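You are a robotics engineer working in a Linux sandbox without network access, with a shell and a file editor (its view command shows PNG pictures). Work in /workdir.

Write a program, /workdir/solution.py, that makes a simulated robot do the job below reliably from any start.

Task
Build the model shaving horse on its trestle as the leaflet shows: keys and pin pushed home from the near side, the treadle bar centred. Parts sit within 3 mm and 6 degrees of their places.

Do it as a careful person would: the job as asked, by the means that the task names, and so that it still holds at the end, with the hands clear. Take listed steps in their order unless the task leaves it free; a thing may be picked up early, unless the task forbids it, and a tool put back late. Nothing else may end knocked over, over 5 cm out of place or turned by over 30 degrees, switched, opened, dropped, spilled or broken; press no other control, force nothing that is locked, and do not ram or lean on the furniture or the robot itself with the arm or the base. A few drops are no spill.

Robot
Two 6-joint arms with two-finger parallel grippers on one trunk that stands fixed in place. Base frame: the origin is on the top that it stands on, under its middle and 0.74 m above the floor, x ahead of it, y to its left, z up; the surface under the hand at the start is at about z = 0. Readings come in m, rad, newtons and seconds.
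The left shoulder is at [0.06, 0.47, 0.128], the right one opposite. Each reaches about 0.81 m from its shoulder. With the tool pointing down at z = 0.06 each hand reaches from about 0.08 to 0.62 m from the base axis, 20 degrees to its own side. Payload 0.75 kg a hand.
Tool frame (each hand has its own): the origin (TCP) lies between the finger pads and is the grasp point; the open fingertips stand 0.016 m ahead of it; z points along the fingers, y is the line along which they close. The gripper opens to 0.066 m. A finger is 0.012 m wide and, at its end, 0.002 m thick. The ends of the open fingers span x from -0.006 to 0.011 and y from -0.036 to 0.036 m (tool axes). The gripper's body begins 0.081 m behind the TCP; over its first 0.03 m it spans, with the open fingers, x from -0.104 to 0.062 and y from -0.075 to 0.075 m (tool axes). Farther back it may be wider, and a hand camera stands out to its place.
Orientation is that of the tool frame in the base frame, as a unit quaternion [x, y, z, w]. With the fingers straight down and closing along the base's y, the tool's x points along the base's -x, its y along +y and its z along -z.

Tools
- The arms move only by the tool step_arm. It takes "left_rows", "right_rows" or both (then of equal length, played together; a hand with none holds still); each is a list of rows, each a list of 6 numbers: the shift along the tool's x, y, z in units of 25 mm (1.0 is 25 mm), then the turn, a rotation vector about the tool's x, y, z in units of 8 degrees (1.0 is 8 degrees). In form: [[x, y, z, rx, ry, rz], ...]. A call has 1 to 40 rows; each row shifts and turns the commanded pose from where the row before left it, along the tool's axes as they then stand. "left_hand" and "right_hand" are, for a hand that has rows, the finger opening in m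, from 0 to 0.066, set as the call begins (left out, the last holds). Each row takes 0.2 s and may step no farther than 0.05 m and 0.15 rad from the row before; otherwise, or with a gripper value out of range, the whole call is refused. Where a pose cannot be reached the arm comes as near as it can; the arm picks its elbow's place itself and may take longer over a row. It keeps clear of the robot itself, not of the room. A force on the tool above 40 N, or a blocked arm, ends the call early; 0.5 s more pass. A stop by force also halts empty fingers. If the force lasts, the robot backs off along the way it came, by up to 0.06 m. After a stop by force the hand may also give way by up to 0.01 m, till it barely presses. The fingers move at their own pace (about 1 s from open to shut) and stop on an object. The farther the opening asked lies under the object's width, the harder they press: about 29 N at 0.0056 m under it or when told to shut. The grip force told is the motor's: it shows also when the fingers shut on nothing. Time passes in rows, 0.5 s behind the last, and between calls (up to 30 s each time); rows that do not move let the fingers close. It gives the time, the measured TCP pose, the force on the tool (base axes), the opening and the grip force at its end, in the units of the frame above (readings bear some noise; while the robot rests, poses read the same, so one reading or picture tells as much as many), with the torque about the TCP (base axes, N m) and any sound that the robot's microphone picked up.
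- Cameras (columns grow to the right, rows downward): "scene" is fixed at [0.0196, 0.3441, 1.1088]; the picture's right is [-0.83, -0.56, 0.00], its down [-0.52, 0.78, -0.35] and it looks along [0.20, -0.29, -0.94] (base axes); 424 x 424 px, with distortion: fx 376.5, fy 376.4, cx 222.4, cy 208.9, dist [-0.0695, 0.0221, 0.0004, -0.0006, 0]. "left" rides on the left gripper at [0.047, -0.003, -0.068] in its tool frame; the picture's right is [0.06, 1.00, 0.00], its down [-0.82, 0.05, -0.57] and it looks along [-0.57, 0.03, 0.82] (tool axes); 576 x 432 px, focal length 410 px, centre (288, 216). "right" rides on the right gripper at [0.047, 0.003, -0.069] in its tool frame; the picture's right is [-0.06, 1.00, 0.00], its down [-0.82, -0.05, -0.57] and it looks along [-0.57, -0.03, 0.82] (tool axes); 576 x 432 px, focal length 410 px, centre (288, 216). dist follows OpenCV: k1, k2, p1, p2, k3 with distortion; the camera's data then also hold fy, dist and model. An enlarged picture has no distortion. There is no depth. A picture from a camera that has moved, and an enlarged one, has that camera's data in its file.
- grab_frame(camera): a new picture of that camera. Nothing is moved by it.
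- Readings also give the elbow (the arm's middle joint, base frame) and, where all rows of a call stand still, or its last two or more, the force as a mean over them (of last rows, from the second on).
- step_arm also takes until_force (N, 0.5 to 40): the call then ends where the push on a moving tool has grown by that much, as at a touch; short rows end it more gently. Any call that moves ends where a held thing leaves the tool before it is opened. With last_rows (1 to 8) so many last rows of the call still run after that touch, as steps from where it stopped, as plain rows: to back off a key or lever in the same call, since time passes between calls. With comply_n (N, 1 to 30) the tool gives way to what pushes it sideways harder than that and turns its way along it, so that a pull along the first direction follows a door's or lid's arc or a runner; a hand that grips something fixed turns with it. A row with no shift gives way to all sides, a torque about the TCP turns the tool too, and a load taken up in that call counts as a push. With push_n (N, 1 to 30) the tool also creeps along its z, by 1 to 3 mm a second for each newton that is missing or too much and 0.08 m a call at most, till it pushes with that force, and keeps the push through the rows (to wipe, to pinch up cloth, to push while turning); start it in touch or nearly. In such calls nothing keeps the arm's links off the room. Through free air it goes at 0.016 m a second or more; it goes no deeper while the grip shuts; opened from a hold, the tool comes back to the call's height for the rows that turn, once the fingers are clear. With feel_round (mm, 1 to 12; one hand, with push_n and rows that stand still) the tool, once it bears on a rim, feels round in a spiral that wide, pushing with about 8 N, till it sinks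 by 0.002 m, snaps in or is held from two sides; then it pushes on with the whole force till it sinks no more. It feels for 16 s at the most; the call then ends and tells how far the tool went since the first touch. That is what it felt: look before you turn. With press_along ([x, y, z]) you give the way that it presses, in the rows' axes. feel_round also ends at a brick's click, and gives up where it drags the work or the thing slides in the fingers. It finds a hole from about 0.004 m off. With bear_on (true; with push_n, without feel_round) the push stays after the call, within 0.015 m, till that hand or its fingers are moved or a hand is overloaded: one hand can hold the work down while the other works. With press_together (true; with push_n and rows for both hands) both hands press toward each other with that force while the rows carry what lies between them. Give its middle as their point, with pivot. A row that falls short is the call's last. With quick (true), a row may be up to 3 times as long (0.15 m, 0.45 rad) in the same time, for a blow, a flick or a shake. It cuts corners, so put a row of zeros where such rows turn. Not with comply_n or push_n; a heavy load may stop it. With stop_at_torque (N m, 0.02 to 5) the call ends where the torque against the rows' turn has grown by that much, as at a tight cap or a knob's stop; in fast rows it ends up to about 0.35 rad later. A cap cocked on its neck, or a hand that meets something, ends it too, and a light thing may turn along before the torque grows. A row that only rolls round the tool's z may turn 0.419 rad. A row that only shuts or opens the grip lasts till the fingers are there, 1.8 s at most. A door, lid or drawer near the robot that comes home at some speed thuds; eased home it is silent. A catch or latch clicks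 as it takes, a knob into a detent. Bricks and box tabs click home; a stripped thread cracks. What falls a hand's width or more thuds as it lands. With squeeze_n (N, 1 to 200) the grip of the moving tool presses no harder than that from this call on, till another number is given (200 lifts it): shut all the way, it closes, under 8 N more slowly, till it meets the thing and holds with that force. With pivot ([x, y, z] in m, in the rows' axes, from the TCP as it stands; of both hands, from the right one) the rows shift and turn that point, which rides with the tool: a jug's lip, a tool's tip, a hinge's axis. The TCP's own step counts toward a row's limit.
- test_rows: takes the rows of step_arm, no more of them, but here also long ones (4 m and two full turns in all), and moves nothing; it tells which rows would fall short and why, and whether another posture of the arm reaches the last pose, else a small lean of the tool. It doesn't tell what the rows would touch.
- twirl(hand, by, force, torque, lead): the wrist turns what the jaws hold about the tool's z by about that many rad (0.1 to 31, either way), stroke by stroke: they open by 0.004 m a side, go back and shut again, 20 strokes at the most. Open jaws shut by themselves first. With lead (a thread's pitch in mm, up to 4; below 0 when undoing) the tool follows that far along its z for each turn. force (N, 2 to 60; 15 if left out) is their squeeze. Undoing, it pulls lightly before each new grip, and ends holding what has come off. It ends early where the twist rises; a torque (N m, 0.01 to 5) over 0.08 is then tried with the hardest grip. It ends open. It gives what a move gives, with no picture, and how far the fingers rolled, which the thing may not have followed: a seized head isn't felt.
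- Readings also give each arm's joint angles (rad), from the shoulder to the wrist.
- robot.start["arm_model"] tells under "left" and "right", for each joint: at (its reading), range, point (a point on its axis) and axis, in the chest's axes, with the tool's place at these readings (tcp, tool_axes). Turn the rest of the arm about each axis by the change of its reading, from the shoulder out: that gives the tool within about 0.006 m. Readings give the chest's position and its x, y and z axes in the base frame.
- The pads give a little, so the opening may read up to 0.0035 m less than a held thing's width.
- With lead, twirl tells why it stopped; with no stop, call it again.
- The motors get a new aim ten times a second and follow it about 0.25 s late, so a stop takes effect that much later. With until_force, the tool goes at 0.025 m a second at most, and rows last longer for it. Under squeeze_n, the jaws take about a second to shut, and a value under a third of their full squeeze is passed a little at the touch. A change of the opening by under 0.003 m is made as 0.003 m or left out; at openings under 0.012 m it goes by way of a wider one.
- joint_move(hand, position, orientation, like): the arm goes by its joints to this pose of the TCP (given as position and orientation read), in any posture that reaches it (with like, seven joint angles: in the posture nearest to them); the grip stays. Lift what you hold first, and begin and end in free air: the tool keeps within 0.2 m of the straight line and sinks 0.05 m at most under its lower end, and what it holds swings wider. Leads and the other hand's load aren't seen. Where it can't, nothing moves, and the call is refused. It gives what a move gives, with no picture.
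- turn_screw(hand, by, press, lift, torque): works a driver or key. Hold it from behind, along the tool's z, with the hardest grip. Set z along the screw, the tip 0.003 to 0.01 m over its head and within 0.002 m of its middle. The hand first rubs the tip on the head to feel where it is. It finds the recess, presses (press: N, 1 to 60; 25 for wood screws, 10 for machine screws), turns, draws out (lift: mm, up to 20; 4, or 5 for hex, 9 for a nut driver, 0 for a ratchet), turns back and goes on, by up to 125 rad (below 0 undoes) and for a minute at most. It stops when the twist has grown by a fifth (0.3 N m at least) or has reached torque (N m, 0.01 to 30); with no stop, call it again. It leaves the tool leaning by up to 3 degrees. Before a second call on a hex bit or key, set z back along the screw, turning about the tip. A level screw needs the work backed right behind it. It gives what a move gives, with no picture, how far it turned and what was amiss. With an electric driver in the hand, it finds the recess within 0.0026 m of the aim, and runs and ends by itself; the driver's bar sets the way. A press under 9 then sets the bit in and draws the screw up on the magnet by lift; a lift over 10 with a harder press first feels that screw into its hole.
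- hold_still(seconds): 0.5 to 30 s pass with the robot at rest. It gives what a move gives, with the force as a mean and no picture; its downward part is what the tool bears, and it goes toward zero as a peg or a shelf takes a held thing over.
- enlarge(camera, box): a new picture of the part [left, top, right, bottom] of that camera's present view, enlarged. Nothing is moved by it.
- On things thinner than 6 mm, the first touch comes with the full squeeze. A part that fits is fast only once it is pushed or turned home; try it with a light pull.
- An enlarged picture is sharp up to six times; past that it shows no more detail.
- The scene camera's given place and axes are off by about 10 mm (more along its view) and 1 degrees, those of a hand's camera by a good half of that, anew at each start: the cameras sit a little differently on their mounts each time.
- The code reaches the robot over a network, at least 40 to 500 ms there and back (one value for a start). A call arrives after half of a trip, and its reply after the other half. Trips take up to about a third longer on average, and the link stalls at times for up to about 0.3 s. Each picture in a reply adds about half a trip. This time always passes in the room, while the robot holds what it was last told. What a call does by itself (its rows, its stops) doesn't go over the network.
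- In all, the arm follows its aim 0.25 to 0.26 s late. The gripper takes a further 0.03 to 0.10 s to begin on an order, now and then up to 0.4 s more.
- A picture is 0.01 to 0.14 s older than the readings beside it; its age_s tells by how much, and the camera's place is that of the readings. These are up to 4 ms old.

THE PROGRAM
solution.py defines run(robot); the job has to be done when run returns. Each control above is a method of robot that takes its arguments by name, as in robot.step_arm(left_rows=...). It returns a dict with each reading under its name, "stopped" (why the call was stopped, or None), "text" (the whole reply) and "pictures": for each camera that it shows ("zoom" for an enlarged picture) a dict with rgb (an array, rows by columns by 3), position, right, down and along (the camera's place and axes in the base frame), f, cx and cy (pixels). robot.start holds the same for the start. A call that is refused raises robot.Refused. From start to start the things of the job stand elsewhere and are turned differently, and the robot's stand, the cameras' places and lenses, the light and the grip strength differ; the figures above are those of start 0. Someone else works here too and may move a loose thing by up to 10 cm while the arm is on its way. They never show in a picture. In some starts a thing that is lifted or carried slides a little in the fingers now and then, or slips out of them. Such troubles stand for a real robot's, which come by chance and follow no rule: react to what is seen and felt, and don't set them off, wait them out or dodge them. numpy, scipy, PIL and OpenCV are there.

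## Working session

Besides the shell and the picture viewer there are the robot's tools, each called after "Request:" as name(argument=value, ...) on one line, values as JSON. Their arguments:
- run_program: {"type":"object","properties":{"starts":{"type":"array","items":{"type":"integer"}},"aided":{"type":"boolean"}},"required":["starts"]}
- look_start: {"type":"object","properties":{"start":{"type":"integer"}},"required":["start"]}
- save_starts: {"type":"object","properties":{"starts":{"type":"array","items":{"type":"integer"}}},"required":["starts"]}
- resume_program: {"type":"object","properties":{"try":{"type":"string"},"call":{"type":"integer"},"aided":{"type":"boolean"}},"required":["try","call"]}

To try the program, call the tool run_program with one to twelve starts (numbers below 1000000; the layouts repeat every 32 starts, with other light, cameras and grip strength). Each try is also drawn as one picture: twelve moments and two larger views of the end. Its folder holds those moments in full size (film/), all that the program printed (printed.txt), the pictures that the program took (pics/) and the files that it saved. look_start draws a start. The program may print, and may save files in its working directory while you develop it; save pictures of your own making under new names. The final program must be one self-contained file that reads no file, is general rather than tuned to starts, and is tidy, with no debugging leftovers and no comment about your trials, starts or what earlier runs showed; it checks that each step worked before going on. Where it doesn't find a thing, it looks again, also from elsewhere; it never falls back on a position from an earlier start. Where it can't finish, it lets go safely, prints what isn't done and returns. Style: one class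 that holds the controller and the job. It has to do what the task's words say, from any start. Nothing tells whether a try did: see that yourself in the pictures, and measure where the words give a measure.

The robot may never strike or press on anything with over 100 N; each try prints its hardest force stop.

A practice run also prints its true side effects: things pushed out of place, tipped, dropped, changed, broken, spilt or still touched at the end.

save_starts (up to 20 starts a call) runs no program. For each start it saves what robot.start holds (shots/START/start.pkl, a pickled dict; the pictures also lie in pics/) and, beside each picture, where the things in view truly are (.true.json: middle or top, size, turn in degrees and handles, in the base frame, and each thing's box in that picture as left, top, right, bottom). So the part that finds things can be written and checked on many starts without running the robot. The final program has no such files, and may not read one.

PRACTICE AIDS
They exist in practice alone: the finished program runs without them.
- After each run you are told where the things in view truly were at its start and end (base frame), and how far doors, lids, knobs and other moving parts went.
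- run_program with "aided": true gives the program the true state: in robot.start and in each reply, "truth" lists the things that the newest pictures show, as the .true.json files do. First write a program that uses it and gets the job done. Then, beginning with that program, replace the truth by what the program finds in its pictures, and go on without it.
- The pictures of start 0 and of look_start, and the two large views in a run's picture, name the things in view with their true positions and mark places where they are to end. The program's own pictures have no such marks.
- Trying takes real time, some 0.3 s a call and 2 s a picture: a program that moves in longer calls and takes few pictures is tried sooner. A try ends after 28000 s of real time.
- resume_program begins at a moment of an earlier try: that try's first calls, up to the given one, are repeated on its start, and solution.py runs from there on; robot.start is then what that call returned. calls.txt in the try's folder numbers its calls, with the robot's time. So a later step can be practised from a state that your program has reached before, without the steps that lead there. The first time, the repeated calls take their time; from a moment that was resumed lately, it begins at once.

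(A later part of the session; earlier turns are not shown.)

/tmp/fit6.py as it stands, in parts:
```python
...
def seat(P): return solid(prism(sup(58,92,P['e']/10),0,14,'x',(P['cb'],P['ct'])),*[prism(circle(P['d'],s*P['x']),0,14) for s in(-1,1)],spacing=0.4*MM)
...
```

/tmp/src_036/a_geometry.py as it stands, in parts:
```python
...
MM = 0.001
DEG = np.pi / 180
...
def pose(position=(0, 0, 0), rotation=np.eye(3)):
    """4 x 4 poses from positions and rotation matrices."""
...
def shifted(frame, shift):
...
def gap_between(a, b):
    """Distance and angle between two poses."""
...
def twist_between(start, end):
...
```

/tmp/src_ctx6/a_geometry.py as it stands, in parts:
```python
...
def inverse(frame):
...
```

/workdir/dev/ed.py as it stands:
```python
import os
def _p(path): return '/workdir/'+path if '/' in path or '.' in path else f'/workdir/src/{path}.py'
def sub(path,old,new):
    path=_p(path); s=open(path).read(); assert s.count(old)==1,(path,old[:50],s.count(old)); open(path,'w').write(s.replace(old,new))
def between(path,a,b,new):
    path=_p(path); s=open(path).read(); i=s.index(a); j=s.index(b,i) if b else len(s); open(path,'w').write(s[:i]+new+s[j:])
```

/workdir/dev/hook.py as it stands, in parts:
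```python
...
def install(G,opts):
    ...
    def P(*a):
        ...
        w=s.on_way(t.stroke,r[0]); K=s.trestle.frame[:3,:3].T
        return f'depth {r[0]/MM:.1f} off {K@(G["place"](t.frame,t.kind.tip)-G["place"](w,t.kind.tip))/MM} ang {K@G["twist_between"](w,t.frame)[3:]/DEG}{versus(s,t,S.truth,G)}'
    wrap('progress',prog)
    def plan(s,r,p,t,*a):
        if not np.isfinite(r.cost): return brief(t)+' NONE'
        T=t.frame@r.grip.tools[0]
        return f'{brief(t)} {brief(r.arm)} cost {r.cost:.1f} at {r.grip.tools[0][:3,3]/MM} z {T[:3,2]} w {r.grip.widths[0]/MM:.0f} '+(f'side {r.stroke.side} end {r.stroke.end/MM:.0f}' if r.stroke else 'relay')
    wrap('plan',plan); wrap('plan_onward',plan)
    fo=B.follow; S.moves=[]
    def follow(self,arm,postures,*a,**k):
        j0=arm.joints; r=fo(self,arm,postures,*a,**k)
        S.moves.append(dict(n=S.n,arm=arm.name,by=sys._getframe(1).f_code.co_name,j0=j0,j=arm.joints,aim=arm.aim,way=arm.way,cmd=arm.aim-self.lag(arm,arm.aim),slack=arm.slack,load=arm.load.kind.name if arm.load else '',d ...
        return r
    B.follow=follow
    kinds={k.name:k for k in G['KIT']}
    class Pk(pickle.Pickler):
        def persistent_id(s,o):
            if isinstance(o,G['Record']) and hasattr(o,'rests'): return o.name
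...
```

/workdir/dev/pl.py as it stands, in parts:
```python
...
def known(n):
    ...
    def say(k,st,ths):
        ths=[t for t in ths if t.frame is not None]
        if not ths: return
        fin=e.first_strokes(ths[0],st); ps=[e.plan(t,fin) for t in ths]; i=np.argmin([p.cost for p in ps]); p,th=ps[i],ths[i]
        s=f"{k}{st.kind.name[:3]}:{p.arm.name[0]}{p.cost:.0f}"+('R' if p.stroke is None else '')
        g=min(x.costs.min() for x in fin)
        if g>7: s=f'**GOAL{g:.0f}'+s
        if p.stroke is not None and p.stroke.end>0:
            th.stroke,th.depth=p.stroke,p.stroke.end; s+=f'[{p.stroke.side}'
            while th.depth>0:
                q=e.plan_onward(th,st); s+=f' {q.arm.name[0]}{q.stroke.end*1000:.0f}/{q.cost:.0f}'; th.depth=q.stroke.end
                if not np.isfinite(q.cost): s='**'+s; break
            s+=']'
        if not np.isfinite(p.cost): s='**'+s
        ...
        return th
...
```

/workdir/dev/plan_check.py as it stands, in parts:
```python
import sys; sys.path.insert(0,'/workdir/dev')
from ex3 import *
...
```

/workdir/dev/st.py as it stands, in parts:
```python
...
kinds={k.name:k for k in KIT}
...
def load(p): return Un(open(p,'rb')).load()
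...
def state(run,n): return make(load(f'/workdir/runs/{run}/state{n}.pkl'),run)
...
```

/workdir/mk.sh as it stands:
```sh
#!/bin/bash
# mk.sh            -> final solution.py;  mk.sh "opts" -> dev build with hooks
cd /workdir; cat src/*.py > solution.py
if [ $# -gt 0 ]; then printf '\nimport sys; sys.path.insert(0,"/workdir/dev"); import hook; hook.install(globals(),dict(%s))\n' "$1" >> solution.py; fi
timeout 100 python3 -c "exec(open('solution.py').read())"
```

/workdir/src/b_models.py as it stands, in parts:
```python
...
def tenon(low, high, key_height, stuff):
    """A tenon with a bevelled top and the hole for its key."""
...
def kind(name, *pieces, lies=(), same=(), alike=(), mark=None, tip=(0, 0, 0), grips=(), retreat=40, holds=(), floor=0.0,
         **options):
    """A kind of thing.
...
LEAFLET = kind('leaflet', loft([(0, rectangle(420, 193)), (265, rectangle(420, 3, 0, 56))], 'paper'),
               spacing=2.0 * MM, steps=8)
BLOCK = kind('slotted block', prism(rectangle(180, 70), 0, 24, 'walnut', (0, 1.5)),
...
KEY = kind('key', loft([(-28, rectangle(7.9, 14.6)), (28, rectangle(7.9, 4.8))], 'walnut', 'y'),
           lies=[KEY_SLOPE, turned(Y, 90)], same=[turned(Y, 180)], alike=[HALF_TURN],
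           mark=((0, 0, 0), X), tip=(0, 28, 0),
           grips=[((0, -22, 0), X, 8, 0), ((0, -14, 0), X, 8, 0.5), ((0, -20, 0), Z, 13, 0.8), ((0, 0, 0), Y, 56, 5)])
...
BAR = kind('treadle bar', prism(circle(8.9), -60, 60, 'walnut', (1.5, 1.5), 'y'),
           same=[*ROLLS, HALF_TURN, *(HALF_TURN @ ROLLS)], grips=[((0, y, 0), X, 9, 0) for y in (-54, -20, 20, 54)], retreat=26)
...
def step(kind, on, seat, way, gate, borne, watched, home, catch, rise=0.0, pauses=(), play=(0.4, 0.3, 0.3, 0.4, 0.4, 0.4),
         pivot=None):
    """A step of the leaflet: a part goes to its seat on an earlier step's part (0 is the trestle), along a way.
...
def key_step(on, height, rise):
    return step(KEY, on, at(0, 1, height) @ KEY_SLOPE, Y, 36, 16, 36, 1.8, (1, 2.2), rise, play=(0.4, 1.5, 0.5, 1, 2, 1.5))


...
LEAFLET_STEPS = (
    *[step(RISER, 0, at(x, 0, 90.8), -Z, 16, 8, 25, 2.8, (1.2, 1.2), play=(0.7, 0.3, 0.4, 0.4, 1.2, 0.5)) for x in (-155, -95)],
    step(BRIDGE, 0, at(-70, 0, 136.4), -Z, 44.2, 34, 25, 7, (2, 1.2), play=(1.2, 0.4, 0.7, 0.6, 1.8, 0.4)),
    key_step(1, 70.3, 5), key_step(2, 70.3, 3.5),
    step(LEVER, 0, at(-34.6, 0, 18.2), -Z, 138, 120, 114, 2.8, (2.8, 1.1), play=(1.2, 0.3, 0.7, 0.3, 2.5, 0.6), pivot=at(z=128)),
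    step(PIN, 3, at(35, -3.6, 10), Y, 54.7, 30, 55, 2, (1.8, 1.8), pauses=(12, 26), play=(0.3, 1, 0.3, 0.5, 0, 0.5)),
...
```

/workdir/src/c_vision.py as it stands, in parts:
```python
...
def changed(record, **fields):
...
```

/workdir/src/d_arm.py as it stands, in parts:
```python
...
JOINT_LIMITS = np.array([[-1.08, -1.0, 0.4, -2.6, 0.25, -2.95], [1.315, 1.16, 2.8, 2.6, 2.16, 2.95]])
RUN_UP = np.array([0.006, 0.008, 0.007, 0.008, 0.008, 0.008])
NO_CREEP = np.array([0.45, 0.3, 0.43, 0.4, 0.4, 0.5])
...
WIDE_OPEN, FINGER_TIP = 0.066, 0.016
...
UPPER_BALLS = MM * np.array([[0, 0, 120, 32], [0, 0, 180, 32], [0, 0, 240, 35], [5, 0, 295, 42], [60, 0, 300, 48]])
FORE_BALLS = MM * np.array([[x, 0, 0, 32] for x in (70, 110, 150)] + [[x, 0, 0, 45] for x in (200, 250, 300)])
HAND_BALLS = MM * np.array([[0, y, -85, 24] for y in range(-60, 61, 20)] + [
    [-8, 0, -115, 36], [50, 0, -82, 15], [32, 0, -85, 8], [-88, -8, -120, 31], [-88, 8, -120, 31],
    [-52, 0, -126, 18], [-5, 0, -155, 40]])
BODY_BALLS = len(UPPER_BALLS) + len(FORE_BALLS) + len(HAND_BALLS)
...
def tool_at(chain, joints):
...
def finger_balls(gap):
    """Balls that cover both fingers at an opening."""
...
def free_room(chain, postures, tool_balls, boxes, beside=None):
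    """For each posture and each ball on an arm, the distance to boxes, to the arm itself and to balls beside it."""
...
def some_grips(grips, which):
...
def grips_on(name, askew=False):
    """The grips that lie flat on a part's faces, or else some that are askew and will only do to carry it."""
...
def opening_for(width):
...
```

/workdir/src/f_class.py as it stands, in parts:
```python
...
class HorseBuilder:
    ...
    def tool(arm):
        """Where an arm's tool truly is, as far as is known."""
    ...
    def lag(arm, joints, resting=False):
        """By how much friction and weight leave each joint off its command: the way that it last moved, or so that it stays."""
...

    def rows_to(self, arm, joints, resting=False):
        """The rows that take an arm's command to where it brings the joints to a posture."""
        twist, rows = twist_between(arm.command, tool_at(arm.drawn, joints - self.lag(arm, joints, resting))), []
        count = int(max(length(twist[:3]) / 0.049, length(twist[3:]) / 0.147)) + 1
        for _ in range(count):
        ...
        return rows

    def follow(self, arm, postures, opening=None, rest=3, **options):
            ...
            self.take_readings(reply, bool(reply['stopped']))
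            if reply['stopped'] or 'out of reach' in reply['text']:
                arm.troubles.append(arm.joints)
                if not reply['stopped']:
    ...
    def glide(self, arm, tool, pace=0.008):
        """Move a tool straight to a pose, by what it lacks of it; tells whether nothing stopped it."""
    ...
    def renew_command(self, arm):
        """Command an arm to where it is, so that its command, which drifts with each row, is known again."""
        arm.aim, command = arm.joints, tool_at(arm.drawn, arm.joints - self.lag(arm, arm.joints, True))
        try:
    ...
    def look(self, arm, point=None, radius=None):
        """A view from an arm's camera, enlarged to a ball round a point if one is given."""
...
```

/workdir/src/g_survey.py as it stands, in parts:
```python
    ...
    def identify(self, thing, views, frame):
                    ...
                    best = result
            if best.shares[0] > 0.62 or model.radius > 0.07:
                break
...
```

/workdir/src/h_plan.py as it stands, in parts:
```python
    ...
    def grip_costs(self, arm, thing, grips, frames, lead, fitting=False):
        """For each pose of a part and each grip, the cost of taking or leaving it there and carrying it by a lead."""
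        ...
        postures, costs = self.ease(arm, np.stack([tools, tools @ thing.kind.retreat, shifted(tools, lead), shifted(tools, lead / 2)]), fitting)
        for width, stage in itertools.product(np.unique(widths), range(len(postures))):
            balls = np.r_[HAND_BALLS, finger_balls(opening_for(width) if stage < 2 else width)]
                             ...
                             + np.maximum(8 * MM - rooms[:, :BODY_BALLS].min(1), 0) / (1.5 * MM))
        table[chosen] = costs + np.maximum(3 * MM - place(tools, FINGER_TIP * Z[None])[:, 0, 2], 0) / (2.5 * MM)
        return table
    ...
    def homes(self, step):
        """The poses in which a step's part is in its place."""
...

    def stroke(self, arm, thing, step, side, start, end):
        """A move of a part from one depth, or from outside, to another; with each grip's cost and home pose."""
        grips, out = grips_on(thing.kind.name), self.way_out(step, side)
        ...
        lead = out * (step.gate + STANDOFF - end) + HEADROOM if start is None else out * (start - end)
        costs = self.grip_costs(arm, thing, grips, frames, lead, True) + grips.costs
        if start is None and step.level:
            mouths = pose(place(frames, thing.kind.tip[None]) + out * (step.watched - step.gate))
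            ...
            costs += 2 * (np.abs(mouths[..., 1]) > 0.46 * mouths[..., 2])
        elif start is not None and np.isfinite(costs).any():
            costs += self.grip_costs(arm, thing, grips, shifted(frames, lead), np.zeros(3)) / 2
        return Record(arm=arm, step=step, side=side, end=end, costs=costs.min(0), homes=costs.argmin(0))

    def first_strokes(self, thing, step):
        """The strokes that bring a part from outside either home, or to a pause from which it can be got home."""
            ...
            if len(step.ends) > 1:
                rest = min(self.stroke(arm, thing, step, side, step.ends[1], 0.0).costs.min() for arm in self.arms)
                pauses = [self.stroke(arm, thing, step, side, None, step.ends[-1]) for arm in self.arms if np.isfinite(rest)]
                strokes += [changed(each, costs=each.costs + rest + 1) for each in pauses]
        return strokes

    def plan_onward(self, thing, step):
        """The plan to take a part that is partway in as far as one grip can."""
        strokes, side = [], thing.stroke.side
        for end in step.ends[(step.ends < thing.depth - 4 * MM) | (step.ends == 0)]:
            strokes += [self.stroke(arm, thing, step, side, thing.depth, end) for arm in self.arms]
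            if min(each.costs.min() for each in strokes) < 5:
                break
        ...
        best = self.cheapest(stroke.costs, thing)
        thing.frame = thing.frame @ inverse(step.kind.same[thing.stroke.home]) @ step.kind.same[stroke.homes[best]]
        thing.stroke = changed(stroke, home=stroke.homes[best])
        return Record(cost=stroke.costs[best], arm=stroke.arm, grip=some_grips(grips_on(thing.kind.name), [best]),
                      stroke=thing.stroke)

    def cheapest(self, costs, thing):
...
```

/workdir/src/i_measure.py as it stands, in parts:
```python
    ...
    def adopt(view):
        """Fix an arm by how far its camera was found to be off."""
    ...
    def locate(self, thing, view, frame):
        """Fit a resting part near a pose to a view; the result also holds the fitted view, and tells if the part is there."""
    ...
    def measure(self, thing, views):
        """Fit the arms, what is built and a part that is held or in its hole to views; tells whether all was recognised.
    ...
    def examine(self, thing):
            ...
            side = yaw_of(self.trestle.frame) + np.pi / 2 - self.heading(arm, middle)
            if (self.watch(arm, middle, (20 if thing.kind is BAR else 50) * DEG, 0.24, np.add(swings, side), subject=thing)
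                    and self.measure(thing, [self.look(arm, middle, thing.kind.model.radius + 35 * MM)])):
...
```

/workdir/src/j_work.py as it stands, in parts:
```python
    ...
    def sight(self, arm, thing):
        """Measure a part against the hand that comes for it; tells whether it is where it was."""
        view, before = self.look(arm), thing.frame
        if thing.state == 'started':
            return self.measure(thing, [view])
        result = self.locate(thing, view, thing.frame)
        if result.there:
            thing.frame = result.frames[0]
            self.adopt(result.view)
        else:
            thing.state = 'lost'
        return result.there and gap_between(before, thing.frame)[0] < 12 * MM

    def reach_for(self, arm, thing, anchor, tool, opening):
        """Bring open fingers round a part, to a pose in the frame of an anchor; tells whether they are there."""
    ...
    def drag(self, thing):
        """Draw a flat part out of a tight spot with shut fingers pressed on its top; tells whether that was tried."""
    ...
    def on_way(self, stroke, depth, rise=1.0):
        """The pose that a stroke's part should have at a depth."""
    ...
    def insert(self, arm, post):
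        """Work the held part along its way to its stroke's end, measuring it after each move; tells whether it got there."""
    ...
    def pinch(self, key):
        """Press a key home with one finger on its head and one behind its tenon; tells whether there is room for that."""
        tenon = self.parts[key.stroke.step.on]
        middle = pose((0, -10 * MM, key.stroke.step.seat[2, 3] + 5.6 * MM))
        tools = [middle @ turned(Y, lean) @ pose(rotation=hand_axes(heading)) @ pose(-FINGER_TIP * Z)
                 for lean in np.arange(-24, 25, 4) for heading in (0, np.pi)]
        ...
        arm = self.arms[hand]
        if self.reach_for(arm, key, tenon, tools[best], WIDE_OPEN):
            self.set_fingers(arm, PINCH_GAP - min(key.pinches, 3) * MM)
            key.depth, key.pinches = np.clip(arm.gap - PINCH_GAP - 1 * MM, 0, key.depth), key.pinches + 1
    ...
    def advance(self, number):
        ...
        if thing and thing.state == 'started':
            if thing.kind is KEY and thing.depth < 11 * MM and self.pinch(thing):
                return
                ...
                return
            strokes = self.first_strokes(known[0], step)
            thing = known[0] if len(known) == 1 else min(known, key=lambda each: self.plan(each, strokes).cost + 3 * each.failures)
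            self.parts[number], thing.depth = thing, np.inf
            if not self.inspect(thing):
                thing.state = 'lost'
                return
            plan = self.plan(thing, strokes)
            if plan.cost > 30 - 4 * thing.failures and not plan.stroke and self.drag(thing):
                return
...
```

```bash
cd /workdir && cp -r src /tmp/src_037 && python3 - <<'E'
import sys; sys.path.insert(0,'dev')
from ed import *
# arm model
sub('d_arm',"FORE_BALLS = MM * np.array([[x, 0, 0, 32] for x in (70, 110, 150)] + [[x, 0, 0, 45] for x in (200, 250, 300)])",
 "FORE_BALLS = MM * np.array([[x, 0, 0, 46] for x in (50, 85, 120, 160, 200, 250, 300)])")
sub('d_arm',"RUN_UP = ","WAIST_STOP = np.r_[1.33, np.full(5, np.inf)]\nRUN_UP = ")
sub('f_class',"        twist, rows = twist_between(arm.command, tool_at(arm.drawn, joints - self.lag(arm, joints, resting))), []\n",
 "        twist, rows = twist_between(arm.command, self.command_for(arm, joints, resting)), []\n")
sub('f_class',"    def rows_to(self","""    def command_for(self, arm, joints, resting):
        return tool_at(arm.drawn, np.minimum(joints - self.lag(arm, joints, resting), WAIST_STOP))

    def rows_to(self""")
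sub('f_class',"arm.aim, command = arm.joints, tool_at(arm.drawn, arm.joints - self.lag(arm, arm.joints, True))","arm.aim, command = arm.joints, self.command_for(arm, arm.joints, True)")
sub('f_class',"""            if reply['stopped'] or 'out of reach' in reply['text']:
                arm.troubles""","""            if 'leant on' in reply['text']:
                arm.troubles.append(arm.joints)
            if reply['stopped'] or 'out of reach' in reply['text']:
                arm.troubles""")
sub('b_models',"spacing=2.0 * MM, steps=8)","spacing=2.0 * MM, steps=20)")
sub('b_models',"1.8, (1, 2.2), rise, play","1.8, (1, 2.2), rise, (9,), play")
# planner
between('h_plan',"        for width, stage in itertools.product(np.unique(widths)","        table[chosen] = costs",
"""        for width, (stage, shut) in itertools.product(np.unique(widths), ((0, False), (1, False), (0, True), (2, True), (3, True))):
            balls = np.r_[HAND_BALLS, finger_balls(width if shut else opening_for(width))]
            which = np.isfinite(costs) & (widths == width)
            rooms = free_room(arm.chain, postures[stage][which], balls, boxes)
            body_room, finger_room = rooms[:, :BODY_BALLS].min(1), rooms[:, BODY_BALLS:].min(1)
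            room = np.minimum(body_room + 1.5 * MM * (min(thing.failures, 4) - 1), finger_room)
            costs[which] += (np.where(room > 0.5 * MM, 0.8 * MM / (np.abs(room) + 0.5 * MM), np.inf)
                             + np.maximum(8 * MM - body_room, 0) / (1.8 * MM))
""")
sub('h_plan',"""    def stroke(self, arm, thing, step, side, start, end):
        \"\"\"A move of a part from one depth, or from outside, to another; with each grip's cost and home pose.\"\"\"""",
"""    def stroke(self, arm, thing, step, side, start, end, taking=0.0):
        \"\"\"A move of a part from one depth, or from outside, to another; with each grip's cost and home pose.\"\"\"""")
sub('h_plan',"lead, True) + grips.costs\n","lead, True) + grips.costs + taking\n")
sub('h_plan',"""        elif start is not None and np.isfinite(costs).any():
            costs += self.grip_costs(arm, thing, grips, shifted(frames, lead), np.zeros(3)) / 2
""","")
sub('h_plan',"""                rest = min(self.stroke(arm, thing, step, side, step.ends[1], 0.0).costs.min() for arm in self.arms)
                pauses = [self.stroke(arm, thing, step, side, None, step.ends[-1]) for arm in self.arms if np.isfinite(rest)]
                strokes += [changed(each, costs=each.costs + rest + 1) for each in pauses]
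""","""                rest = 2 if step.kind is KEY else min(self.stroke(arm, thing, step, side, step.ends[1], 0.0).costs.min() for arm in self.arms)
                pauses = [self.stroke(arm, thing, step, side, None, step.ends[-1]) for arm in self.arms if np.isfinite(rest)]
                strokes += [changed(each, costs=each.costs + rest + 1) for each in pauses]
""")
sub('h_plan',"""        strokes, side = [], thing.stroke.side
        for end in step.ends[(step.ends < thing.depth - 4 * MM) | (step.ends == 0)]:
            strokes += [self.stroke(arm, thing, step, side, thing.depth, end) for arm in self.arms]
""","""        strokes, grips, frames = [], grips_on(thing.kind.name), thing.frame @ inverse(step.kind.same[thing.stroke.home]) @ step.kind.same
        taking = {arm.name: self.grip_costs(arm, thing, grips, frames, np.zeros(3)) / 2 for arm in self.arms}
        for end in step.ends[(step.ends < thing.depth - 4 * MM) | (step.ends == 0)]:
            strokes += [self.stroke(arm, thing, step, thing.stroke.side, thing.depth, end, taking[arm.name]) for arm in self.arms]
""")
sub('h_plan',"""        thing.frame = thing.frame @ inverse(step.kind.same[thing.stroke.home]) @ step.kind.same[stroke.homes[best]]
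        thing.stroke = changed(stroke, home=stroke.homes[best])
        return Record(cost=stroke.costs[best], arm=stroke.arm, grip=some_grips(grips_on(thing.kind.name), [best]),
                      stroke=thing.stroke)
""","""        thing.frame, thing.stroke = frames[stroke.homes[best]], changed(stroke, home=stroke.homes[best])
        return Record(cost=stroke.costs[best], arm=stroke.arm, grip=some_grips(grips, [best]), stroke=thing.stroke)
""")
# work
between('j_work',"        view, before = self.look(arm), thing.frame\n","    def reach_for",
"""        view, before = self.look(arm), thing.frame
        if thing.state == 'started' and self.measure(thing, [view]):
            return True
        result = self.locate(thing, view, thing.frame)
        if result.there:
            thing.frame = result.frames[0]
            self.adopt(result.view)
        return result.there and gap_between(before, thing.frame)[0] < 12 * MM

""")
sub('j_work',"""        middle = pose((0, -10 * MM, key.stroke.step.seat[2, 3] + 5.6 * MM))
""","""        middle, aside = pose((0, -10 * MM, key.stroke.step.seat[2, 3] + 5.6 * MM)), max(key.depth - 10 * MM, 0)
""")
sub('j_work',"""        if self.reach_for(arm, key, tenon, tools[best], WIDE_OPEN):
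            self.set_fingers""","""        if self.reach_for(arm, key, tenon, pose(-aside * Y) @ tools[best], WIDE_OPEN):
            if aside:
                self.glide(arm, tenon.frame @ tools[best], 3 * MM)
            self.set_fingers""")
sub('j_work',"thing.depth < 11 * MM and self.pinch(thing)","thing.depth < 21 * MM and self.pinch(thing)")
sub('j_work',"""            strokes = self.first_strokes(known[0], step)
""","""            strokes = self.first_strokes(known[0], step)
            if not any(np.isfinite(each.costs).any() for each in strokes):
                known[0].failures += 1
                return
""")
sub('j_work',"""            if plan.cost > 30 - 4 * thing.failures and not plan.stroke and self.drag(thing):""","""            if (plan.cost == np.inf or not plan.stroke and plan.cost > 30 - 4 * thing.failures) and self.drag(thing):""")
sub('i_measure',"(20 if thing.kind is BAR else 50) * DEG, 0.24","(20 if thing.kind is BAR else 75 if thing.kind is KEY else 50) * DEG, 0.24")
E
cat > /tmp/e.py <<'E'
import sys; sys.path.insert(0,'/workdir/dev')
from st import *
np.set_printoptions(precision=3)
e=state('037_start155',829); st=LEAFLET_STEPS[7]; t=[x for x in e.things if x.kind is BAR][0]
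for x in e.things: x.kind=kinds[x.kind.name]
for f in (0,2):
  t.failures=f
  for s in e.first_strokes(t,st):
    if not np.isfinite(s.costs.min()): continue
    o=f'{f} {s.arm.name} side {s.side} end {s.end} {s.costs.min():.1f}:'
    t.stroke=changed(s,home=0); t.depth=s.end; f0=t.frame
    while t.depth>0:
        t.frame=e.on_way(t.stroke,t.depth); q=e.plan_onward(t,st); o+=f' {q.arm.name[0]}{q.stroke.end*1000:.0f}/{q.cost:.0f}'; t.depth=q.stroke.end
    t.frame=f0
    print(o,flush=True)
E
OMP_NUM_THREADS=1 timeout 500 python3 /tmp/e.py; sed -i 's/                q=e.plan_onward(th,st)/                th.frame=e.on_way(th.stroke,th.depth); q=e.plan_onward(th,st)/; s/if p.stroke is not None and p.stroke.end>0:/if p.stroke is not None and p.stroke.end>0 and st.kind is KEY: s="**pause"+s\n        elif p.stroke is not None and p.stroke.end>0:/' dev/pl.py; (timeout 560 python3 dev/pl.py $(seq 0 15) > /tmp/a.txt &  timeout 560 python3 dev/pl.py $(seq 16 31) > /tmp/b.txt; wait); cat /tmp/a.txt /tmp/b.txt
```

```text
0 left side 1 end 0.041 9.4: l31/2 l20/4 l10/4 l0/4
0 right side 1 end 0.041 13.8: l31/2 l20/4 l10/4 l0/4
0 left side -1 end 0.041 7.5: l31/4 l20/2 l10/8 l0/4
2 left side 1 end 0.041 9.1: l31/2 l20/4 l10/4 l0/3
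2 right side 1 end 0.041 13.4: l31/2 l20/4 l10/4 l0/3
2 left side -1 end 0.041 7.3: l31/3 l20/2 l10/7 l0/4
2 right side -1 end 0.041 21.1: l31/3 l20/2 l10/7 l0/4
0 12pad:l18R 28s
1 12pad:l18R 22s
2  21s
3  40s
4 10key:r19R 25s
5  22s
6  54s
7  28s
8  16s
9 10key:r23R 29s
10  15s
11  53s
12  23s
13  29s
14 5key:r18R 25s
15  25s
16 10key:r19R 11sea:r18R 24s
17  39s
18  42s
19  54s
20  27s
21  30s
22  30s
23  32s
24 5key:r23R 15s
25 **pause10key:r6 **11sea:linf 16s
26 **pause10key:r6 37s
27 2ris:l19R **GOAL88tre:r11[1 l31/2 l20/6 l10/5 l0/2] 25s
28 3bri:l19R 19s
29  18s
30 **9hea:linf 12pad:l18R 22s
31 **pause5key:r6 34s
```

```bash
cd /workdir && grep -h -E "STOP" runs/*/log.txt | sed -E 's/^\[[0-9]+ [0-9]+s\] *//; s/[0-9.]+/N/g' | sort | uniq -c | sort -rn | head; grep -E "STOP" runs/*/log.txt | grep -v force | cut -c1-200 | head -20; echo; grep -h TEXT runs/*/log.txt | sed -E 's/^\[[0-9]+ [0-9]+s\] *//; s/[0-9.]+/N/g' | cut -c1-120 | sort | uniq -c | sort -rn | head; echo; grep -E "fit_grip" runs/03[4-7]*/log.txt | python3 -c "
import sys,re,numpy as np
for l in sys.stdin:
    v=[np.array(x.split(),float) for x in re.findall(r'\[([^]]*)\]',l.split('fit_grip')[1])]
    g=float(l.split('gain')[1].split()[0])
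    if g>0.3 and (np.linalg.norm(v[0])>2.5 or np.linalg.norm(v[1])>4): print(l.strip()[5:150])
" | head -40
```

```text
     33 STOP stopped in row N (right hand): the force on the tool passed its limit at N N (the readings are from after the stop); the commanded pose is now the measured one
      8 STOP N stopped in row N (left hand): the arm was blocked (upper arm on something outside); the commanded pose is now the measured one
      6 STOP stopped in row N (left hand): the held thing left the tool; the commanded pose is now the measured one
      4 STOP stopped in row N (left hand): the force on the tool passed its limit at N N (the readings are from after the stop); the commanded pose is now the measured one
      2 STOP N stopped in row N (right hand): the force on the tool passed its limit at N N (the readings are from after the stop); the commanded pose is now the measured one
      1 STOP stopped in row N (right hand): the held thing left the tool; the commanded pose is now the measured one
      1 STOP stopped in row N (right hand): the arm was blocked (hand on something outside); the commanded pose is now the measured one
      1 STOP stopped in row N (left hand): the arm was blocked; the commanded pose is now the measured one
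      1 STOP stopped in row N (left hand): the arm was blocked (upper arm on something outside); the commanded pose is now the measured one
      1 STOP N stopped in row N (left hand): the force on the tool passed its limit at N N (the readings are from after the stop); the commanded pose is now the measured one
runs/009_start12/log.txt:STOP stopped in row 8 (left hand): the arm was blocked (upper arm on something outside); the commanded pose is now the measured one
runs/009_start12/log.txt:STOP stopped in row 11 (right hand): the arm was blocked (hand on something outside); the commanded pose is now the measured one
runs/009_start9/log.txt:STOP stopped in row 4 (left hand): the arm was blocked; the commanded pose is now the measured one
runs/011_start12/log.txt:STOP 132 stopped in row 3 (left hand): the arm was blocked (upper arm on something outside); the commanded pose is now the measured one
runs/011_start12/log.txt:STOP 133 stopped in row 3 (left hand): the arm was blocked (upper arm on something outside); the commanded pose is now the measured one
runs/011_start12/log.txt:STOP 134 stopped in row 3 (left hand): the arm was blocked (upper arm on something outside); the commanded pose is now the measured one
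runs/011_start12/log.txt:STOP 135 stopped in row 4 (left hand): the arm was blocked (upper arm on something outside); the commanded pose is now the measured one
runs/011_start12/log.txt:STOP 136 stopped in row 3 (left hand): the arm was blocked (upper arm on something outside); the commanded pose is now the measured one
runs/011_start12/log.txt:STOP 137 stopped in row 10 (left hand): the arm was blocked (upper arm on something outside); the commanded pose is now the measured one
runs/011_start12/log.txt:STOP 138 stopped in row 2 (left hand): the arm was blocked (upper arm on something outside); the commanded pose is now the measured one
runs/011_start12/log.txt:STOP 139 stopped in row 3 (left hand): the arm was blocked (upper arm on something outside); the commanded pose is now the measured one
runs/029_start3/log.txt:[850 202s]  STOP stopped in row 8 (right hand): the held thing left the tool; the commanded pose is now the measured one
runs/032_start96/log.txt:[211 391s]   STOP stopped in row 6 (left hand): the held thing left the tool; the commanded pose is now the measured one
runs/034_start104/log.txt:[226 344s]  STOP stopped in row 4 (left hand): the held thing left the tool; the commanded pose is now the measured one
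runs/034_start104/log.txt:[297 407s]  STOP stopped in row 9 (left hand): the held thing left the tool; the commanded pose is now the measured one
runs/036_start138/log.txt:[752 977s]   STOP stopped in row 5 (left hand): the held thing left the tool; the commanded pose is now the measured one
runs/036_start138/log.txt:[987 1173s]   STOP stopped in row 10 (left hand): the held thing left the tool; the commanded pose is now the measured one
runs/036_start138/log.txt:[1118 1286s]   STOP stopped in row 10 (left hand): the held thing left the tool; the commanded pose is now the measured one

      7 TEXT the left forearm leant on something, up to N N
      5 TEXT right hand out of reach, approached as far as the arm can: row N (row N: the arm would meet the robot's body; short
      4 TEXT heard: thud
      1 TEXT left hand out of reach, approached as far as the arm can: row N (row N: the arm would meet the robot's body; short 
      1 TEXT heard: thud, thud
Traceback (most recent call last):
  File "<string>", line 5, in <module>
    g=float(l.split('gain')[1].split()[0])
            ~~~~~~~~~~~~~~~^^^
IndexError: list index out of range
```

```bash
cd /workdir && cat src/c_vision2.py
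```

```text
# ---------------------------------------------------------------- finding things by colour and outline

# Each stuff's colour against the table's, in the terms of log_colours, and its spreads.
STUFFS = {'table': ((0, 0, -0.1), (0.05, 0.04, 0.4)), 'maple': ((0.29, -0.25, 0.4), (0.045, 0.07, 0.38)),
          'cherry': ((0.53, -0.36, -0.2), (0.05, 0.08, 0.38)), 'walnut': ((0.47, -0.15, -0.45), (0.05, 0.075, 0.33)),
          'brass': ((0, -0.8, 0.15), (0.11, 0.25, 0.4)), 'leather': ((0, -0.37, 0.05), (0.04, 0.05, 0.25)),
          'dark': ((0.33, -0.08, -0.95), (0.04, 0.09, 0.35)), 'paper': ((0.35, -0.03, 0.6), (0.035, 0.06, 0.3))}


def log_colours(view):
    """Each pixel's purpleness, blueness and brightness; the first hardly changes with the light."""
    red, green, blue = cv2.split(np.log(cv2.GaussianBlur(view.rgb.astype(np.float32), (0, 0), 0.8) + 6))
    return cv2.merge([red - green + 0.7 * (blue - green), blue - green, green])


def table_colour(views):
    """The colour of the table, which is the greenest large surface in some views."""
    colours = np.concatenate([log_colours(view)[::6, ::6].reshape(-1, 3) for view in views])
    return np.median(colours[colours[:, 0] < np.percentile(colours[:, 0], 10) + 0.1], 0)


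def stuff_shares(view, table):
    """How likely each pixel is to show each stuff."""
    channels = cv2.split(log_colours(view) - np.float32(table))
    odds = {stuff: np.exp(-0.5 * sum(((channel - m) / s) ** 2 for channel, m, s in zip(channels, mean, spread)))
            / float(np.prod(spread)) for stuff, (mean, spread) in STUFFS.items()}
    total = sum(odds.values()) + 1
    return {stuff: each / total for stuff, each in odds.items()}


def scaled(view, scale, corner=(0, 0), size=None):
    """The lens of a view's picture when it is scaled and then cut from a corner."""
    return changed(view, focal=view.focal * scale, centre=(view.centre + 0.5) * scale - 0.5 - corner,
                   size=view.size * scale if size is None else size)


def sketch(view, model, frame):
    """A picture of a model in which each pixel holds the number of its stuff, from one on."""
    canvas = np.zeros(view.size[::-1], np.uint8)
    for piece in model.pieces:
        pixels, depth = project(view, place(frame, piece.rings.reshape(-1, 3)))
        if piece.stuff and depth.max() > 0.02:
            cv2.fillConvexPoly(canvas, cv2.convexHull(np.int32(np.clip(pixels, -30000, 30000) * 16)),
                               1 + list(STUFFS).index(piece.stuff), shift=4)
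    return canvas


def grown(mask, by):
    return cv2.dilate(mask.astype(np.uint8), cv2.getStructuringElement(cv2.MORPH_ELLIPSE, (2 * by + 1,) * 2)) > 0


def ground_points(view):
    """Where each pixel's ray meets the table's plane."""
    return point_at(view, np.mgrid[:view.size[0], :view.size[1]].T, 0.0)


def evidence(view, model, solids, limits):
    """For the table and each stuff of a model, where a view shows it and where another.

    Left out is what solids cover or lies off limits; shadows and sheens speak against nothing.
    """
    ground = ground_points(view)[..., :2]
    covered = np.any((ground < limits[0]) | (ground > limits[1]), -1)
    for other, frame in [*solids, *view.blockers]:
        covered |= sketch(view, other, frame) > 0
    free, shares = np.float32(~grown(covered, 3)), stuff_shares(view, view.arm.table)
    known = sum(share for stuff, share in shares.items() if stuff in model.stuffs or stuff not in ('dark', 'paper'))
    return {stuff: cv2.merge([shares[stuff] * free, (known - shares[stuff]) * free]) for stuff in {*model.stuffs, 'table'}}


def patches_of(view, signs, kind):
    """The middles of the patches in a view that could be part of a thing of some kind."""
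    _, _, stats, middles = cv2.connectedComponentsWithStats(np.uint8(signs[kind.stuff][..., 0] > 0.5))
    points = point_at(view, middles[1:], 0.012)
    areas = stats[1:, cv2.CC_STAT_AREA] * (project(view, points)[1] / view.focal) ** 2
    whole = np.prod(np.sort(np.ptp(kind.model.corners, axis=0))[1:])
    return points[(areas > 0.06 * whole) & (areas < 3 * whole)]


def match_outline(view, signs, model, frames, slack):
    """Slide a model's outline, in each of some poses at one place, over a view's evidence.

    Gives for each pose the share of its area that is borne out, and where it then stands.
    """
    middle = place(frames, model.middle[None])[:, 0].mean(0)
    pixel, depth = project(view, middle)
    scale = min(1.0, 30 * depth / (model.radius * view.focal))
    half, slide = 44, int(slack * view.focal * scale / depth) + 1
    corner = np.round((pixel + 0.5) * scale) - half
    small = scaled(view, scale, corner, (2 * half, 2 * half))
    cut = np.c_[np.eye(2), slide - corner]
    patches = {stuff: cv2.warpAffine(cv2.resize(signs[stuff], None, fx=scale, fy=scale, interpolation=cv2.INTER_AREA),
                                     cut, (2 * (half + slide),) * 2) for stuff in model.stuffs}
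    own = sum(patch[..., 0] for patch in patches.values())
    results = []
    for frame in frames:
        drawn = sketch(small, model, frame)
        scores = -0.7 * cv2.matchTemplate(own, np.float32(grown(drawn, 4) & ~grown(drawn, 1)), cv2.TM_CCORR)
        for stuff, patch in patches.items():
            scores += cv2.matchTemplate(patch[..., 0] - patch[..., 1],
                                        np.float32(drawn == 1 + list(STUFFS).index(stuff)), cv2.TM_CCORR)
        _, score, _, where = cv2.minMaxLoc(scores)
        start = place(frame, model.middle)
        end = point_at(view, project(view, start)[0] + (np.array(where) - slide) / scale, start[2])
        results.append((score / max(np.count_nonzero(drawn), 1), shifted(frame, end - start)))
    return results


def turned_about_middle(model, frame, angles):
    middle = place(frame, model.middle)
    return pose(middle, spin(Z, angles)) @ shifted(frame, -middle)


def best_outline(view, signs, model, frame, slack):
    """The score and pose of the best match of a model near a pose, however it is turned about the upright."""
    for swing, step in ((180, 9), (18, 6), (6, 2)):
        frames = turned_about_middle(model, frame, np.arange(-swing, swing + 1, step) * DEG)
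        score, frame = max(match_outline(view, signs, model, frames, slack), key=lambda result: result[0])
        slack *= 0.4
    return score, frame


def agreement(views_and_signs, model, frame):
    """How far the colours in some views bear out a model at a pose, from -1 to 1."""
    score, area = 0.0, 0.0
    for view, sign in views_and_signs:
        drawn = sketch(view, model, frame)
        ring = grown(drawn, 7) & ~grown(drawn, 3)
        for stuff in model.stuffs:
            inside = sign[stuff][drawn == 1 + list(STUFFS).index(stuff)].sum(0)
            score += inside[0] - inside[1] - 0.7 * sign[stuff][ring, 0].sum()
            area += inside.sum()
    return score / (area + 60)


def breed(gain, tries, spreads, random):
    """The values of most gain, bred from some tries with ever less scatter."""
    for scatter in 0.6 ** np.arange(7):
        best = np.array(sorted(tries, key=gain)[-5:])
        tries = np.r_[best, np.repeat(best, 10, 0) + scatter * random.normal(0, spreads, (50, len(spreads)))]
    return best[-1]


def cover_colour(views, signs, model, random):
    """The pose in which a model too large for any one view covers most of its own colours and least of others."""
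    small = [scaled(view, 1 / 8, size=view.size // 8) for view in views]
    gains = [cv2.resize(sum(sign[stuff][..., 0] for stuff in model.stuffs) - sign['table'] @ np.float32([1, 0.25]),
                        view.size, interpolation=cv2.INTER_AREA) for view, sign in zip(small, signs)]

    def gain(place_and_yaw):
        frame = flat_pose(*place_and_yaw)
        return sum(each[sketch(view, model, frame) > 0].sum() for view, each in zip(small, gains))

    spots = np.concatenate([point_at(view, np.argwhere(each.T > np.min([0.5, each.max() - 1e-6])), model.middle[2])
                            for view, each in zip(small, gains)])
    tries = np.c_[random.choice(spots[:, :2], 300), random.uniform(-np.pi, np.pi, 300)]
    return flat_pose(*breed(gain, tries, (0.05, 0.08, 0.5), random))


def resting_freedom(model, frame, shift, yaw, height=0.0, tilt=0.0):
    return freedom(place(frame, model.middle), [shift, shift, height], [tilt, tilt, yaw])


def lens_freedom(view, shift, angle):
    return freedom(view.frame[:3, 3], shift, angle)
```

```bash
cd /workdir && grep -E "fit_grip" runs/03[4-7]*/log.txt | grep gain | python3 -c "
import sys,re,numpy as np
for l in sys.stdin:
    v=[np.array(x.split(),float) for x in re.findall(r'\[([^]]*)\]',l.split('fit_grip')[1])]
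    g=float(l.split('gain')[1].split()[0])
    if g>0.3 and (np.linalg.norm(v[0])>3 or np.linalg.norm(v[1])>5): print(re.sub(' +',' ',l.strip()[5:150]).replace('/log.txt',''))
" | head -40; W=150 ./lg 034_start104 215 228 | tail -12;  W=150 ./lg 034_start104 288 298 | tail -8; W=150 ./lg 032_start96 200 212 | tail -6
```

```text
036_start142:[930 1221s] - fit_grip sh 0.92 gain 0.66 gap 7.0 [ 4.8 3.1 -4.2][-4. 8.6 6.8]#159
037_start152:[966 1493s] - fit_grip sh 0.74 gain 0.43 gap 7.6 [-1.2 -0.9 4.2][0.3 2. 1.3]#164
037_start153:[246 492s] - fit_grip sh 0.84 gain 0.55 gap 41.0 [-6.7 0.1 1.1][ -0.9 -16.7 0.4]#22
037_start154:[1069 1588s] - fit_grip sh 0.82 gain 0.67 gap 56.9 [5.2 0.1 1.2][-0.1 0.6 0.2]#186
037_start156:[226 479s] - fit_grip sh 0.63 gain 0.39 gap 44.8 [-0.8 1.4 5.1][-0.9 -3.9 2.7]#27
037_start157:[750 1113s] - fit_grip sh 0.74 gain 0.32 gap 13.6 [ 4.5 -0.4 -2.8][0.1 9.5 0.7]#122
037_start157:[1008 1468s] - fit_grip sh 0.83 gain 0.51 gap 46.9 [-0.7 -0. 2.2][ 0.1 -5.3 0. ]#169
037_start159:[896 1321s] - fit_grip sh 0.83 gain 0.40 gap 47.0 [-1.5 -0.1 2.6][ 0.2 -4.5 -0. ]#159
216 approach L left [-0.3 -0.3 -0.7][-0.1 -0. 0.6] 
217 glide L by [-0.1 -0.2 -20.7] left [0.7 0.7 0.9][0.2 -0.2 -0.4] 
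218 locate #28 sh 0.85 col 0.94 m 152 d [-0.1 0. -0.][0.1 0.1 -0.] arm [0.1 -0. 0.2][-0.3 -0.4 0.] 
220 approach L left [0.6 0.5 -0.][0. -0.1 -0.2] 
222 squeeze gap 43.3 
223 glide L by [0. 0. 40.] left [0.2 -0.1 1.4][-0.2 -0. 0.1] 
224 fit_grip sh 0.72 gap 43.3 [-1.2 0.4 0.7][-0.3 -0.9 -0.2]#29 
224 < pick (10s)
226 STOP stopped in row 4 (left hand): the held thing left the tool; the commanded pose is now the Ad one
226 travel False L 
228 look_on spread 0.53 eyes [-15.5 -26.8 1.6] [8. -29.9 1.6] 
289 approach L left [-1.1 0.4 -0.6][0.1 0.2 -0.1] 
291 approach L left [-0.7 0.2 -0.7][-0.1 0.2 -0.1] 
293 squeeze gap 43.3 
294 glide L by [0. 0. 40.] left [-0.3 -0.3 0.3][-0. -0.1 -0.] 
295 fit_grip sh 0.74 gap 43.3 [-1.2 -0. 1.1][-0.2 -0.4 0.4]#34 
295 < pick (12s)
297 STOP stopped in row 9 (left hand): the held thing left the tool; the commanded pose is now the Ad one
297 travel False L 
206 locate #33 sh 0.79 col 0.87 m 235 d [0.1 -0. -0.][0. 0. 0.1] arm [-0.2 0. 0.5][-0.1 -0.1 -0.] 
208 approach L left [0.2 0.4 -0.][0.1 0. -0.4] 
210 squeeze gap 43.4 
211 STOP stopped in row 6 (left hand): the held thing left the tool; the commanded pose is now the Ad one
211 glide False L by [0. 0. 40.] left [1.3 0.1 7.9][0.3 0.1 0.] 
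212 < pick False (11s)
```

```bash
cd /workdir && grep -E "plan bridge" runs/03[2-7]*/log.txt | sed -E 's/ +/ /g; s/runs.//; s/.log.txt//' | cut -c1-140; W=150 ./lg 034_start104 226 285 | grep -E "find|search|inspect|locate|plan" | head; W=150 ./lg 032_start96 211 260 | grep -E "find|search|inspect|locate|plan|squeeze|STOP" | head -12; ls runs/034_start104/film
```

```text
233 > search bridge:lost@[32.4 11.2 0.]
241 find False bridge:loose 
277 find bridge:loose@[36.6 40.3 0.3] 
277 < search (38s)
277 > inspect bridge:loose@[36.6 40.3 0.3]
280 locate #30 sh 0.93 col 0.95 m 240 d [-0.6 -0.3 -0.][0.1 -0.1 0.1] arm [0.7 0.3 0.3][-0.1 0.1 0.1] 
280 locate #31 sh 0.79 col 0.94 m 152 d [-0.9 0.2 -0.][-0.1 -0.2 -0.1] arm [0.9 -0.2 0.5][0.1 0.2 0.] 
280 < inspect 
280 plan bridge:loose@[36.6 40.3 0.3] L cost 0.8 at [-45. 0. 17.] z [0. 0. -1.] w 44 side 1 end 0 
283 locate #32 sh 0.89 col 0.94 m 190 d [0. 0.5 -0.][-0.1 0. -0.2] arm [-0. -0.5 0.6][0.1 -0.1 0.] 
211 STOP stopped in row 6 (left hand): the held thing left the tool; the commanded pose is now the Ad one
218 find_trestle #34 sh 0.79 [34. 3.4] -94.1 (16s)
219 > search bridge:lost@[32. 43.5 3.4]
224 find bridge:loose@[31.9 43.6 0.3] 
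224 < search (7s)
224 > inspect bridge:loose@[31.9 43.6 0.3]
227 locate #35 sh 0.93 col 0.96 m 218 d [-0.5 0.1 -0.1][0.9 5. 0.2] arm [-0.4 0. -0.2][-0.1 -0.4 -0.] 
227 locate #36 sh 0.83 col 0.96 m 170 d [-0.7 -0.8 -0.1][0.9 5. 0.2] arm [-0.1 1. -0.4][0.3 -0.4 0.2] 
227 < inspect 
227 plan bridge:loose@[31.8 43.6 0.3] L cost 0.9 at [-45. 0. 17.] z [0. 0. -1.] w 44 side 1 end 0 
230 locate #37 sh 0.90 col 0.96 m 280 d [0.3 0.9 -0.][0.1 0.3 -0.1] arm [-0.4 -0.8 0.1][-0.3 -1.1 -0.] 
234 locate #38 sh 0.83 col 0.98 m 221 d [0.1 -0.3 -0.][-0.1 -0. 0.2] arm [-0.1 0.3 1.1][0.2 0. -0.] 
00_0s.png
01_49s.png
02_88s.png
03_150s.png
04_252s.png
05_404s.png
06_564s.png
07_824s.png
08_963s.png
09_1189s.png
10_1394s.png
11_1665s.png
```

```bash
cd /workdir && grep -E " plan bridge" runs/03[2-7]*/log.txt | sed -E 's/ +/ /g; s/runs.//; s/.log.txt:.* plan bridge:loose//' | cut -c1-140; grep -E " plan " runs/03[2-7]*/log.txt | grep bridge | sed -E 's/ +/ /g; s/runs.//; s/.log.txt:.*bridge:loose//' | cut -c1-110; W=150 ./lg 032_start96 234 300 | grep -E "find|search|inspect|plan|squeeze|STOP|insert|grip" | head -12
```

```text
032_start101@[28.3 33.2 0.3] L cost 1.0 at [-45. 0. 17.] z [ 0. 0. -1.] w 44 side 1 end 0 
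032_start101@[50.7 40.8 -0. ] L cost 1.2 at [-47.7 0. 20.1] z [ 0.1 0.2 -1. ] w 44 side 1 end 0 
032_start96@[32.1 43.5 0.2] L cost 0.9 at [-45. 0. 17.] z [ 0. 0. -1.] w 44 side 1 end 0 
032_start96@[31.8 43.6 0.3] L cost 0.9 at [-45. 0. 17.] z [ 0. 0. -1.] w 44 side 1 end 0 
032_start97@[29. 46.6 0.3] L cost 0.9 at [-45. 0. 17.] z [ 0. 0. -1.] w 44 side 1 end 0 
032_start97@[23.7 49.5 0.4] L cost 1.1 at [-45.9 0. 16.9] z [ 0. -0.1 -1. ] w 44 side 1 end 0 
033_start101@[28.3 33.2 0.2] L cost 1.0 at [-45. 0. 17.] z [ 0. 0. -1.] w 44 side 1 end 0 
033_start96@[32. 43.5 0.1] L cost 0.9 at [-45. 0. 17.] z [ 0. 0. -1.] w 44 side 1 end 0 
033_start97@[29.1 46.7 0.3] L cost 0.9 at [-45. 0. 17.] z [ 0. 0. -1.] w 44 side 1 end 0 
033_start98@[28.5 38.5 0.3] L cost 1.0 at [-45. 0. 17.] z [ 0. 0. -1.] w 44 side 1 end 0 
034_start101@[28.3 33.2 0.2] L cost 1.0 at [-45. 0. 17.] z [ 0. 0. -1.] w 44 side 1 end 0 
034_start104@[35.9 40. 0.1] L cost 0.9 at [-45. 0. 17.] z [ 0. 0. -1.] w 44 side 1 end 0 
034_start104@[36.6 40.3 0.3] L cost 0.8 at [-45. 0. 17.] z [ 0. 0. -1.] w 44 side 1 end 0 
034_start104@[38.6 43.1 0.2] L cost 0.9 at [-45. 0. 17.] z [ 0. -0. -1.] w 44 side 1 end 0 
034_start96@[31.9 43.5 0.2] L cost 0.9 at [-45. 0. 17.] z [ 0. 0. -1.] w 44 side 1 end 0 
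034_start98@[28.4 38.4 0.2] L cost 1.0 at [-45. 0. 17.] z [ 0. 0. -1.] w 44 side 1 end 0 
035_start102@[28.1 44. 0.2] L cost 1.0 at [-45. 0. 17.] z [ 0. 0. -1.] w 44 side 1 end 0 
035_start103@[31.9 41. 0.3] L cost 0.9 at [-45. 0. 17.] z [ 0. 0. -1.] w 44 side 1 end 0 
035_start106@[31.2 38.7 0.2] L cost 0.9 at [-45. 0. 17.] z [ 0. 0. -1.] w 44 side 1 end 0 
035_start133@[28.3 33.2 0.1] L cost 1.1 at [-45. 0. 20.5] z [ 0. 0. -1.] w 44 side 1 end 0 
036_start128@[32. 43.5 0.2] L cost 0.9 at [-45. 0. 17.] z [ 0. 0. -1.] w 44 side 1 end 0 
036_start130@[28.4 38.5 0.3] L cost 0.9 at [-45. 0. 17.] z [ 0. 0. -1.] w 44 side 1 end 0 
036_start135@[31.8 40.9 0.2] L cost 0.9 at [-45. 0. 17.] z [ 0. 0. -1.] w 44 side 1 end 0 
036_start138@[31.2 38.7 0.3] L cost 0.9 at [-45. 0. 17.] z [ 0. 0. -1.] w 44 side 1 end 0 
036_start141@[25.3 38.4 0.3] L cost 1.1 at [-45. 0. 17.] z [ 0. 0. -1.] w 44 side 1 end 0 
036_start142@[27.3 40.2 0.3] L cost 0.9 at [-45.9 0. 16.9] z [-0.1 -0.1 -1. ] w 44 side 1 end 0 
037_start152@[54. 36.6 0.2] L cost 0.9 at [-45. 0. 17.] z [ 0. 0. -1.] w 44 side 1 end 0 
037_start153@[23.1 42.2 0.2] L cost 2.3 at [-16.5 0. 16.1] z [-0. 0.5 -0.9] w 44 side 1 end 0 
037_start154@[22.6 35.9 0.3] L cost 3.1 at [ 4.9 0. 14.9] z [ 0.1 0.7 -0.7] w 44 side 1 end 0 
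037_start155@[28.1 36.4 0.2] L cost 1.0 at [-45. 0. 17.] z [ 0. 0. -1.] w 44 side 1 end 0 
037_start156@[ 8.3 20.9 0.1] L cost 19.2 at [-30.9 3.6 24.9] z [-0.3 -0.2 -0.9] w 49 relay 
037_start156@[44.9 48.7 -0. ] L cost 1.1 at [-45. 0. 20.5] z [ 0. 0. -1.] w 44 side 1 end 0 
037_start157@[31.6 38.9 0.3] L cost 0.8 at [-45. 0. 17.] z [ 0. 0. -1.] w 44 side 1 end 0 
037_start157@[23.9 37.4 0.3] L cost 0.9 at [-45. 0. 17.] z [ 0. 0. -1.] w 44 side 1 end 0 
037_start158@[27.3 35.5 0.3] L cost 0.9 at [-45. 0. 17.] z [ 0. 0. -1.] w 44 side 1 end 0 
037_start159@[32.9 41.1 0.2] L cost 3.2 at [ 4.9 0. 14.9] z [-0.1 0.7 -0.7] w 44 side 1 end 0 
238 squeeze gap 43.4 
240 fit_grip sh 0.83 gap 43.4 [0.2 0.1 0.1][0.2 -0.1 -0.3]#39 
244 > insert L
272 < insert (24s)
278 find_depth #48 sh 0.81 [231. 286.] depth 3.8 
279 plan_onward bridge:started@[34.5 10.3 13.7] L cost 1.1 at [-45.9 0. 16.9] z [0. -0.1 -1.] w 44 side 1 end 0 
292 squeeze gap 43.4 
293 fit_grip sh 0.84 gap 43.4 [-0.9 0.1 0.2][0. -1. 0.2]#49 
295 > insert L
```

```bash
cd /workdir && python3 - <<'E'
import sys; sys.path.insert(0,'dev')
from ed import *
sub('g_survey',"if best.shares[0] > 0.62 or model.radius > 0.07:","if best.shares[0] > 0.62 or not thing.kind.grips:")
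s=open('dev/hook.py').read()
s=s.replace("""        j0=arm.joints; r=fo(self,arm,postures,*a,**k)
""","""        j0=arm.joints
        if arm.load and sys._getframe(1).f_code.co_name=='travel' and S.drops and S.rng.random()<opts.get('pdrop',0.12):
            S.drops-=1; n=S.rng.integers(1,len(postures)+1); fo(self,arm,postures[:n],None,0)
            P('FORCED DROP',arm.load.kind.name,(self.tool(arm)@arm.grip)[:3,3]*100); fo(self,arm,[],0.066,3); fo(self,arm,[],0.0,8); return False
        r=fo(self,arm,postures,*a,**k)
""")
s=s.replace("    fo=B.follow; S.moves=[]\n","    fo=B.follow; S.moves=[]; num=os.getcwd().split('start')[-1]; num=int(num) if num.isdigit() else 0; S.rng=np.random.default_rng(num); S.drops=opts.get('ndrop',3)*(num in opts.get('drop',()))\n")
open('dev/hook.py','w').write(s)
E
./mk.sh "tmax=3300,fails=8,drop=(178,179,164,180)"
```

```text
(no output)
```

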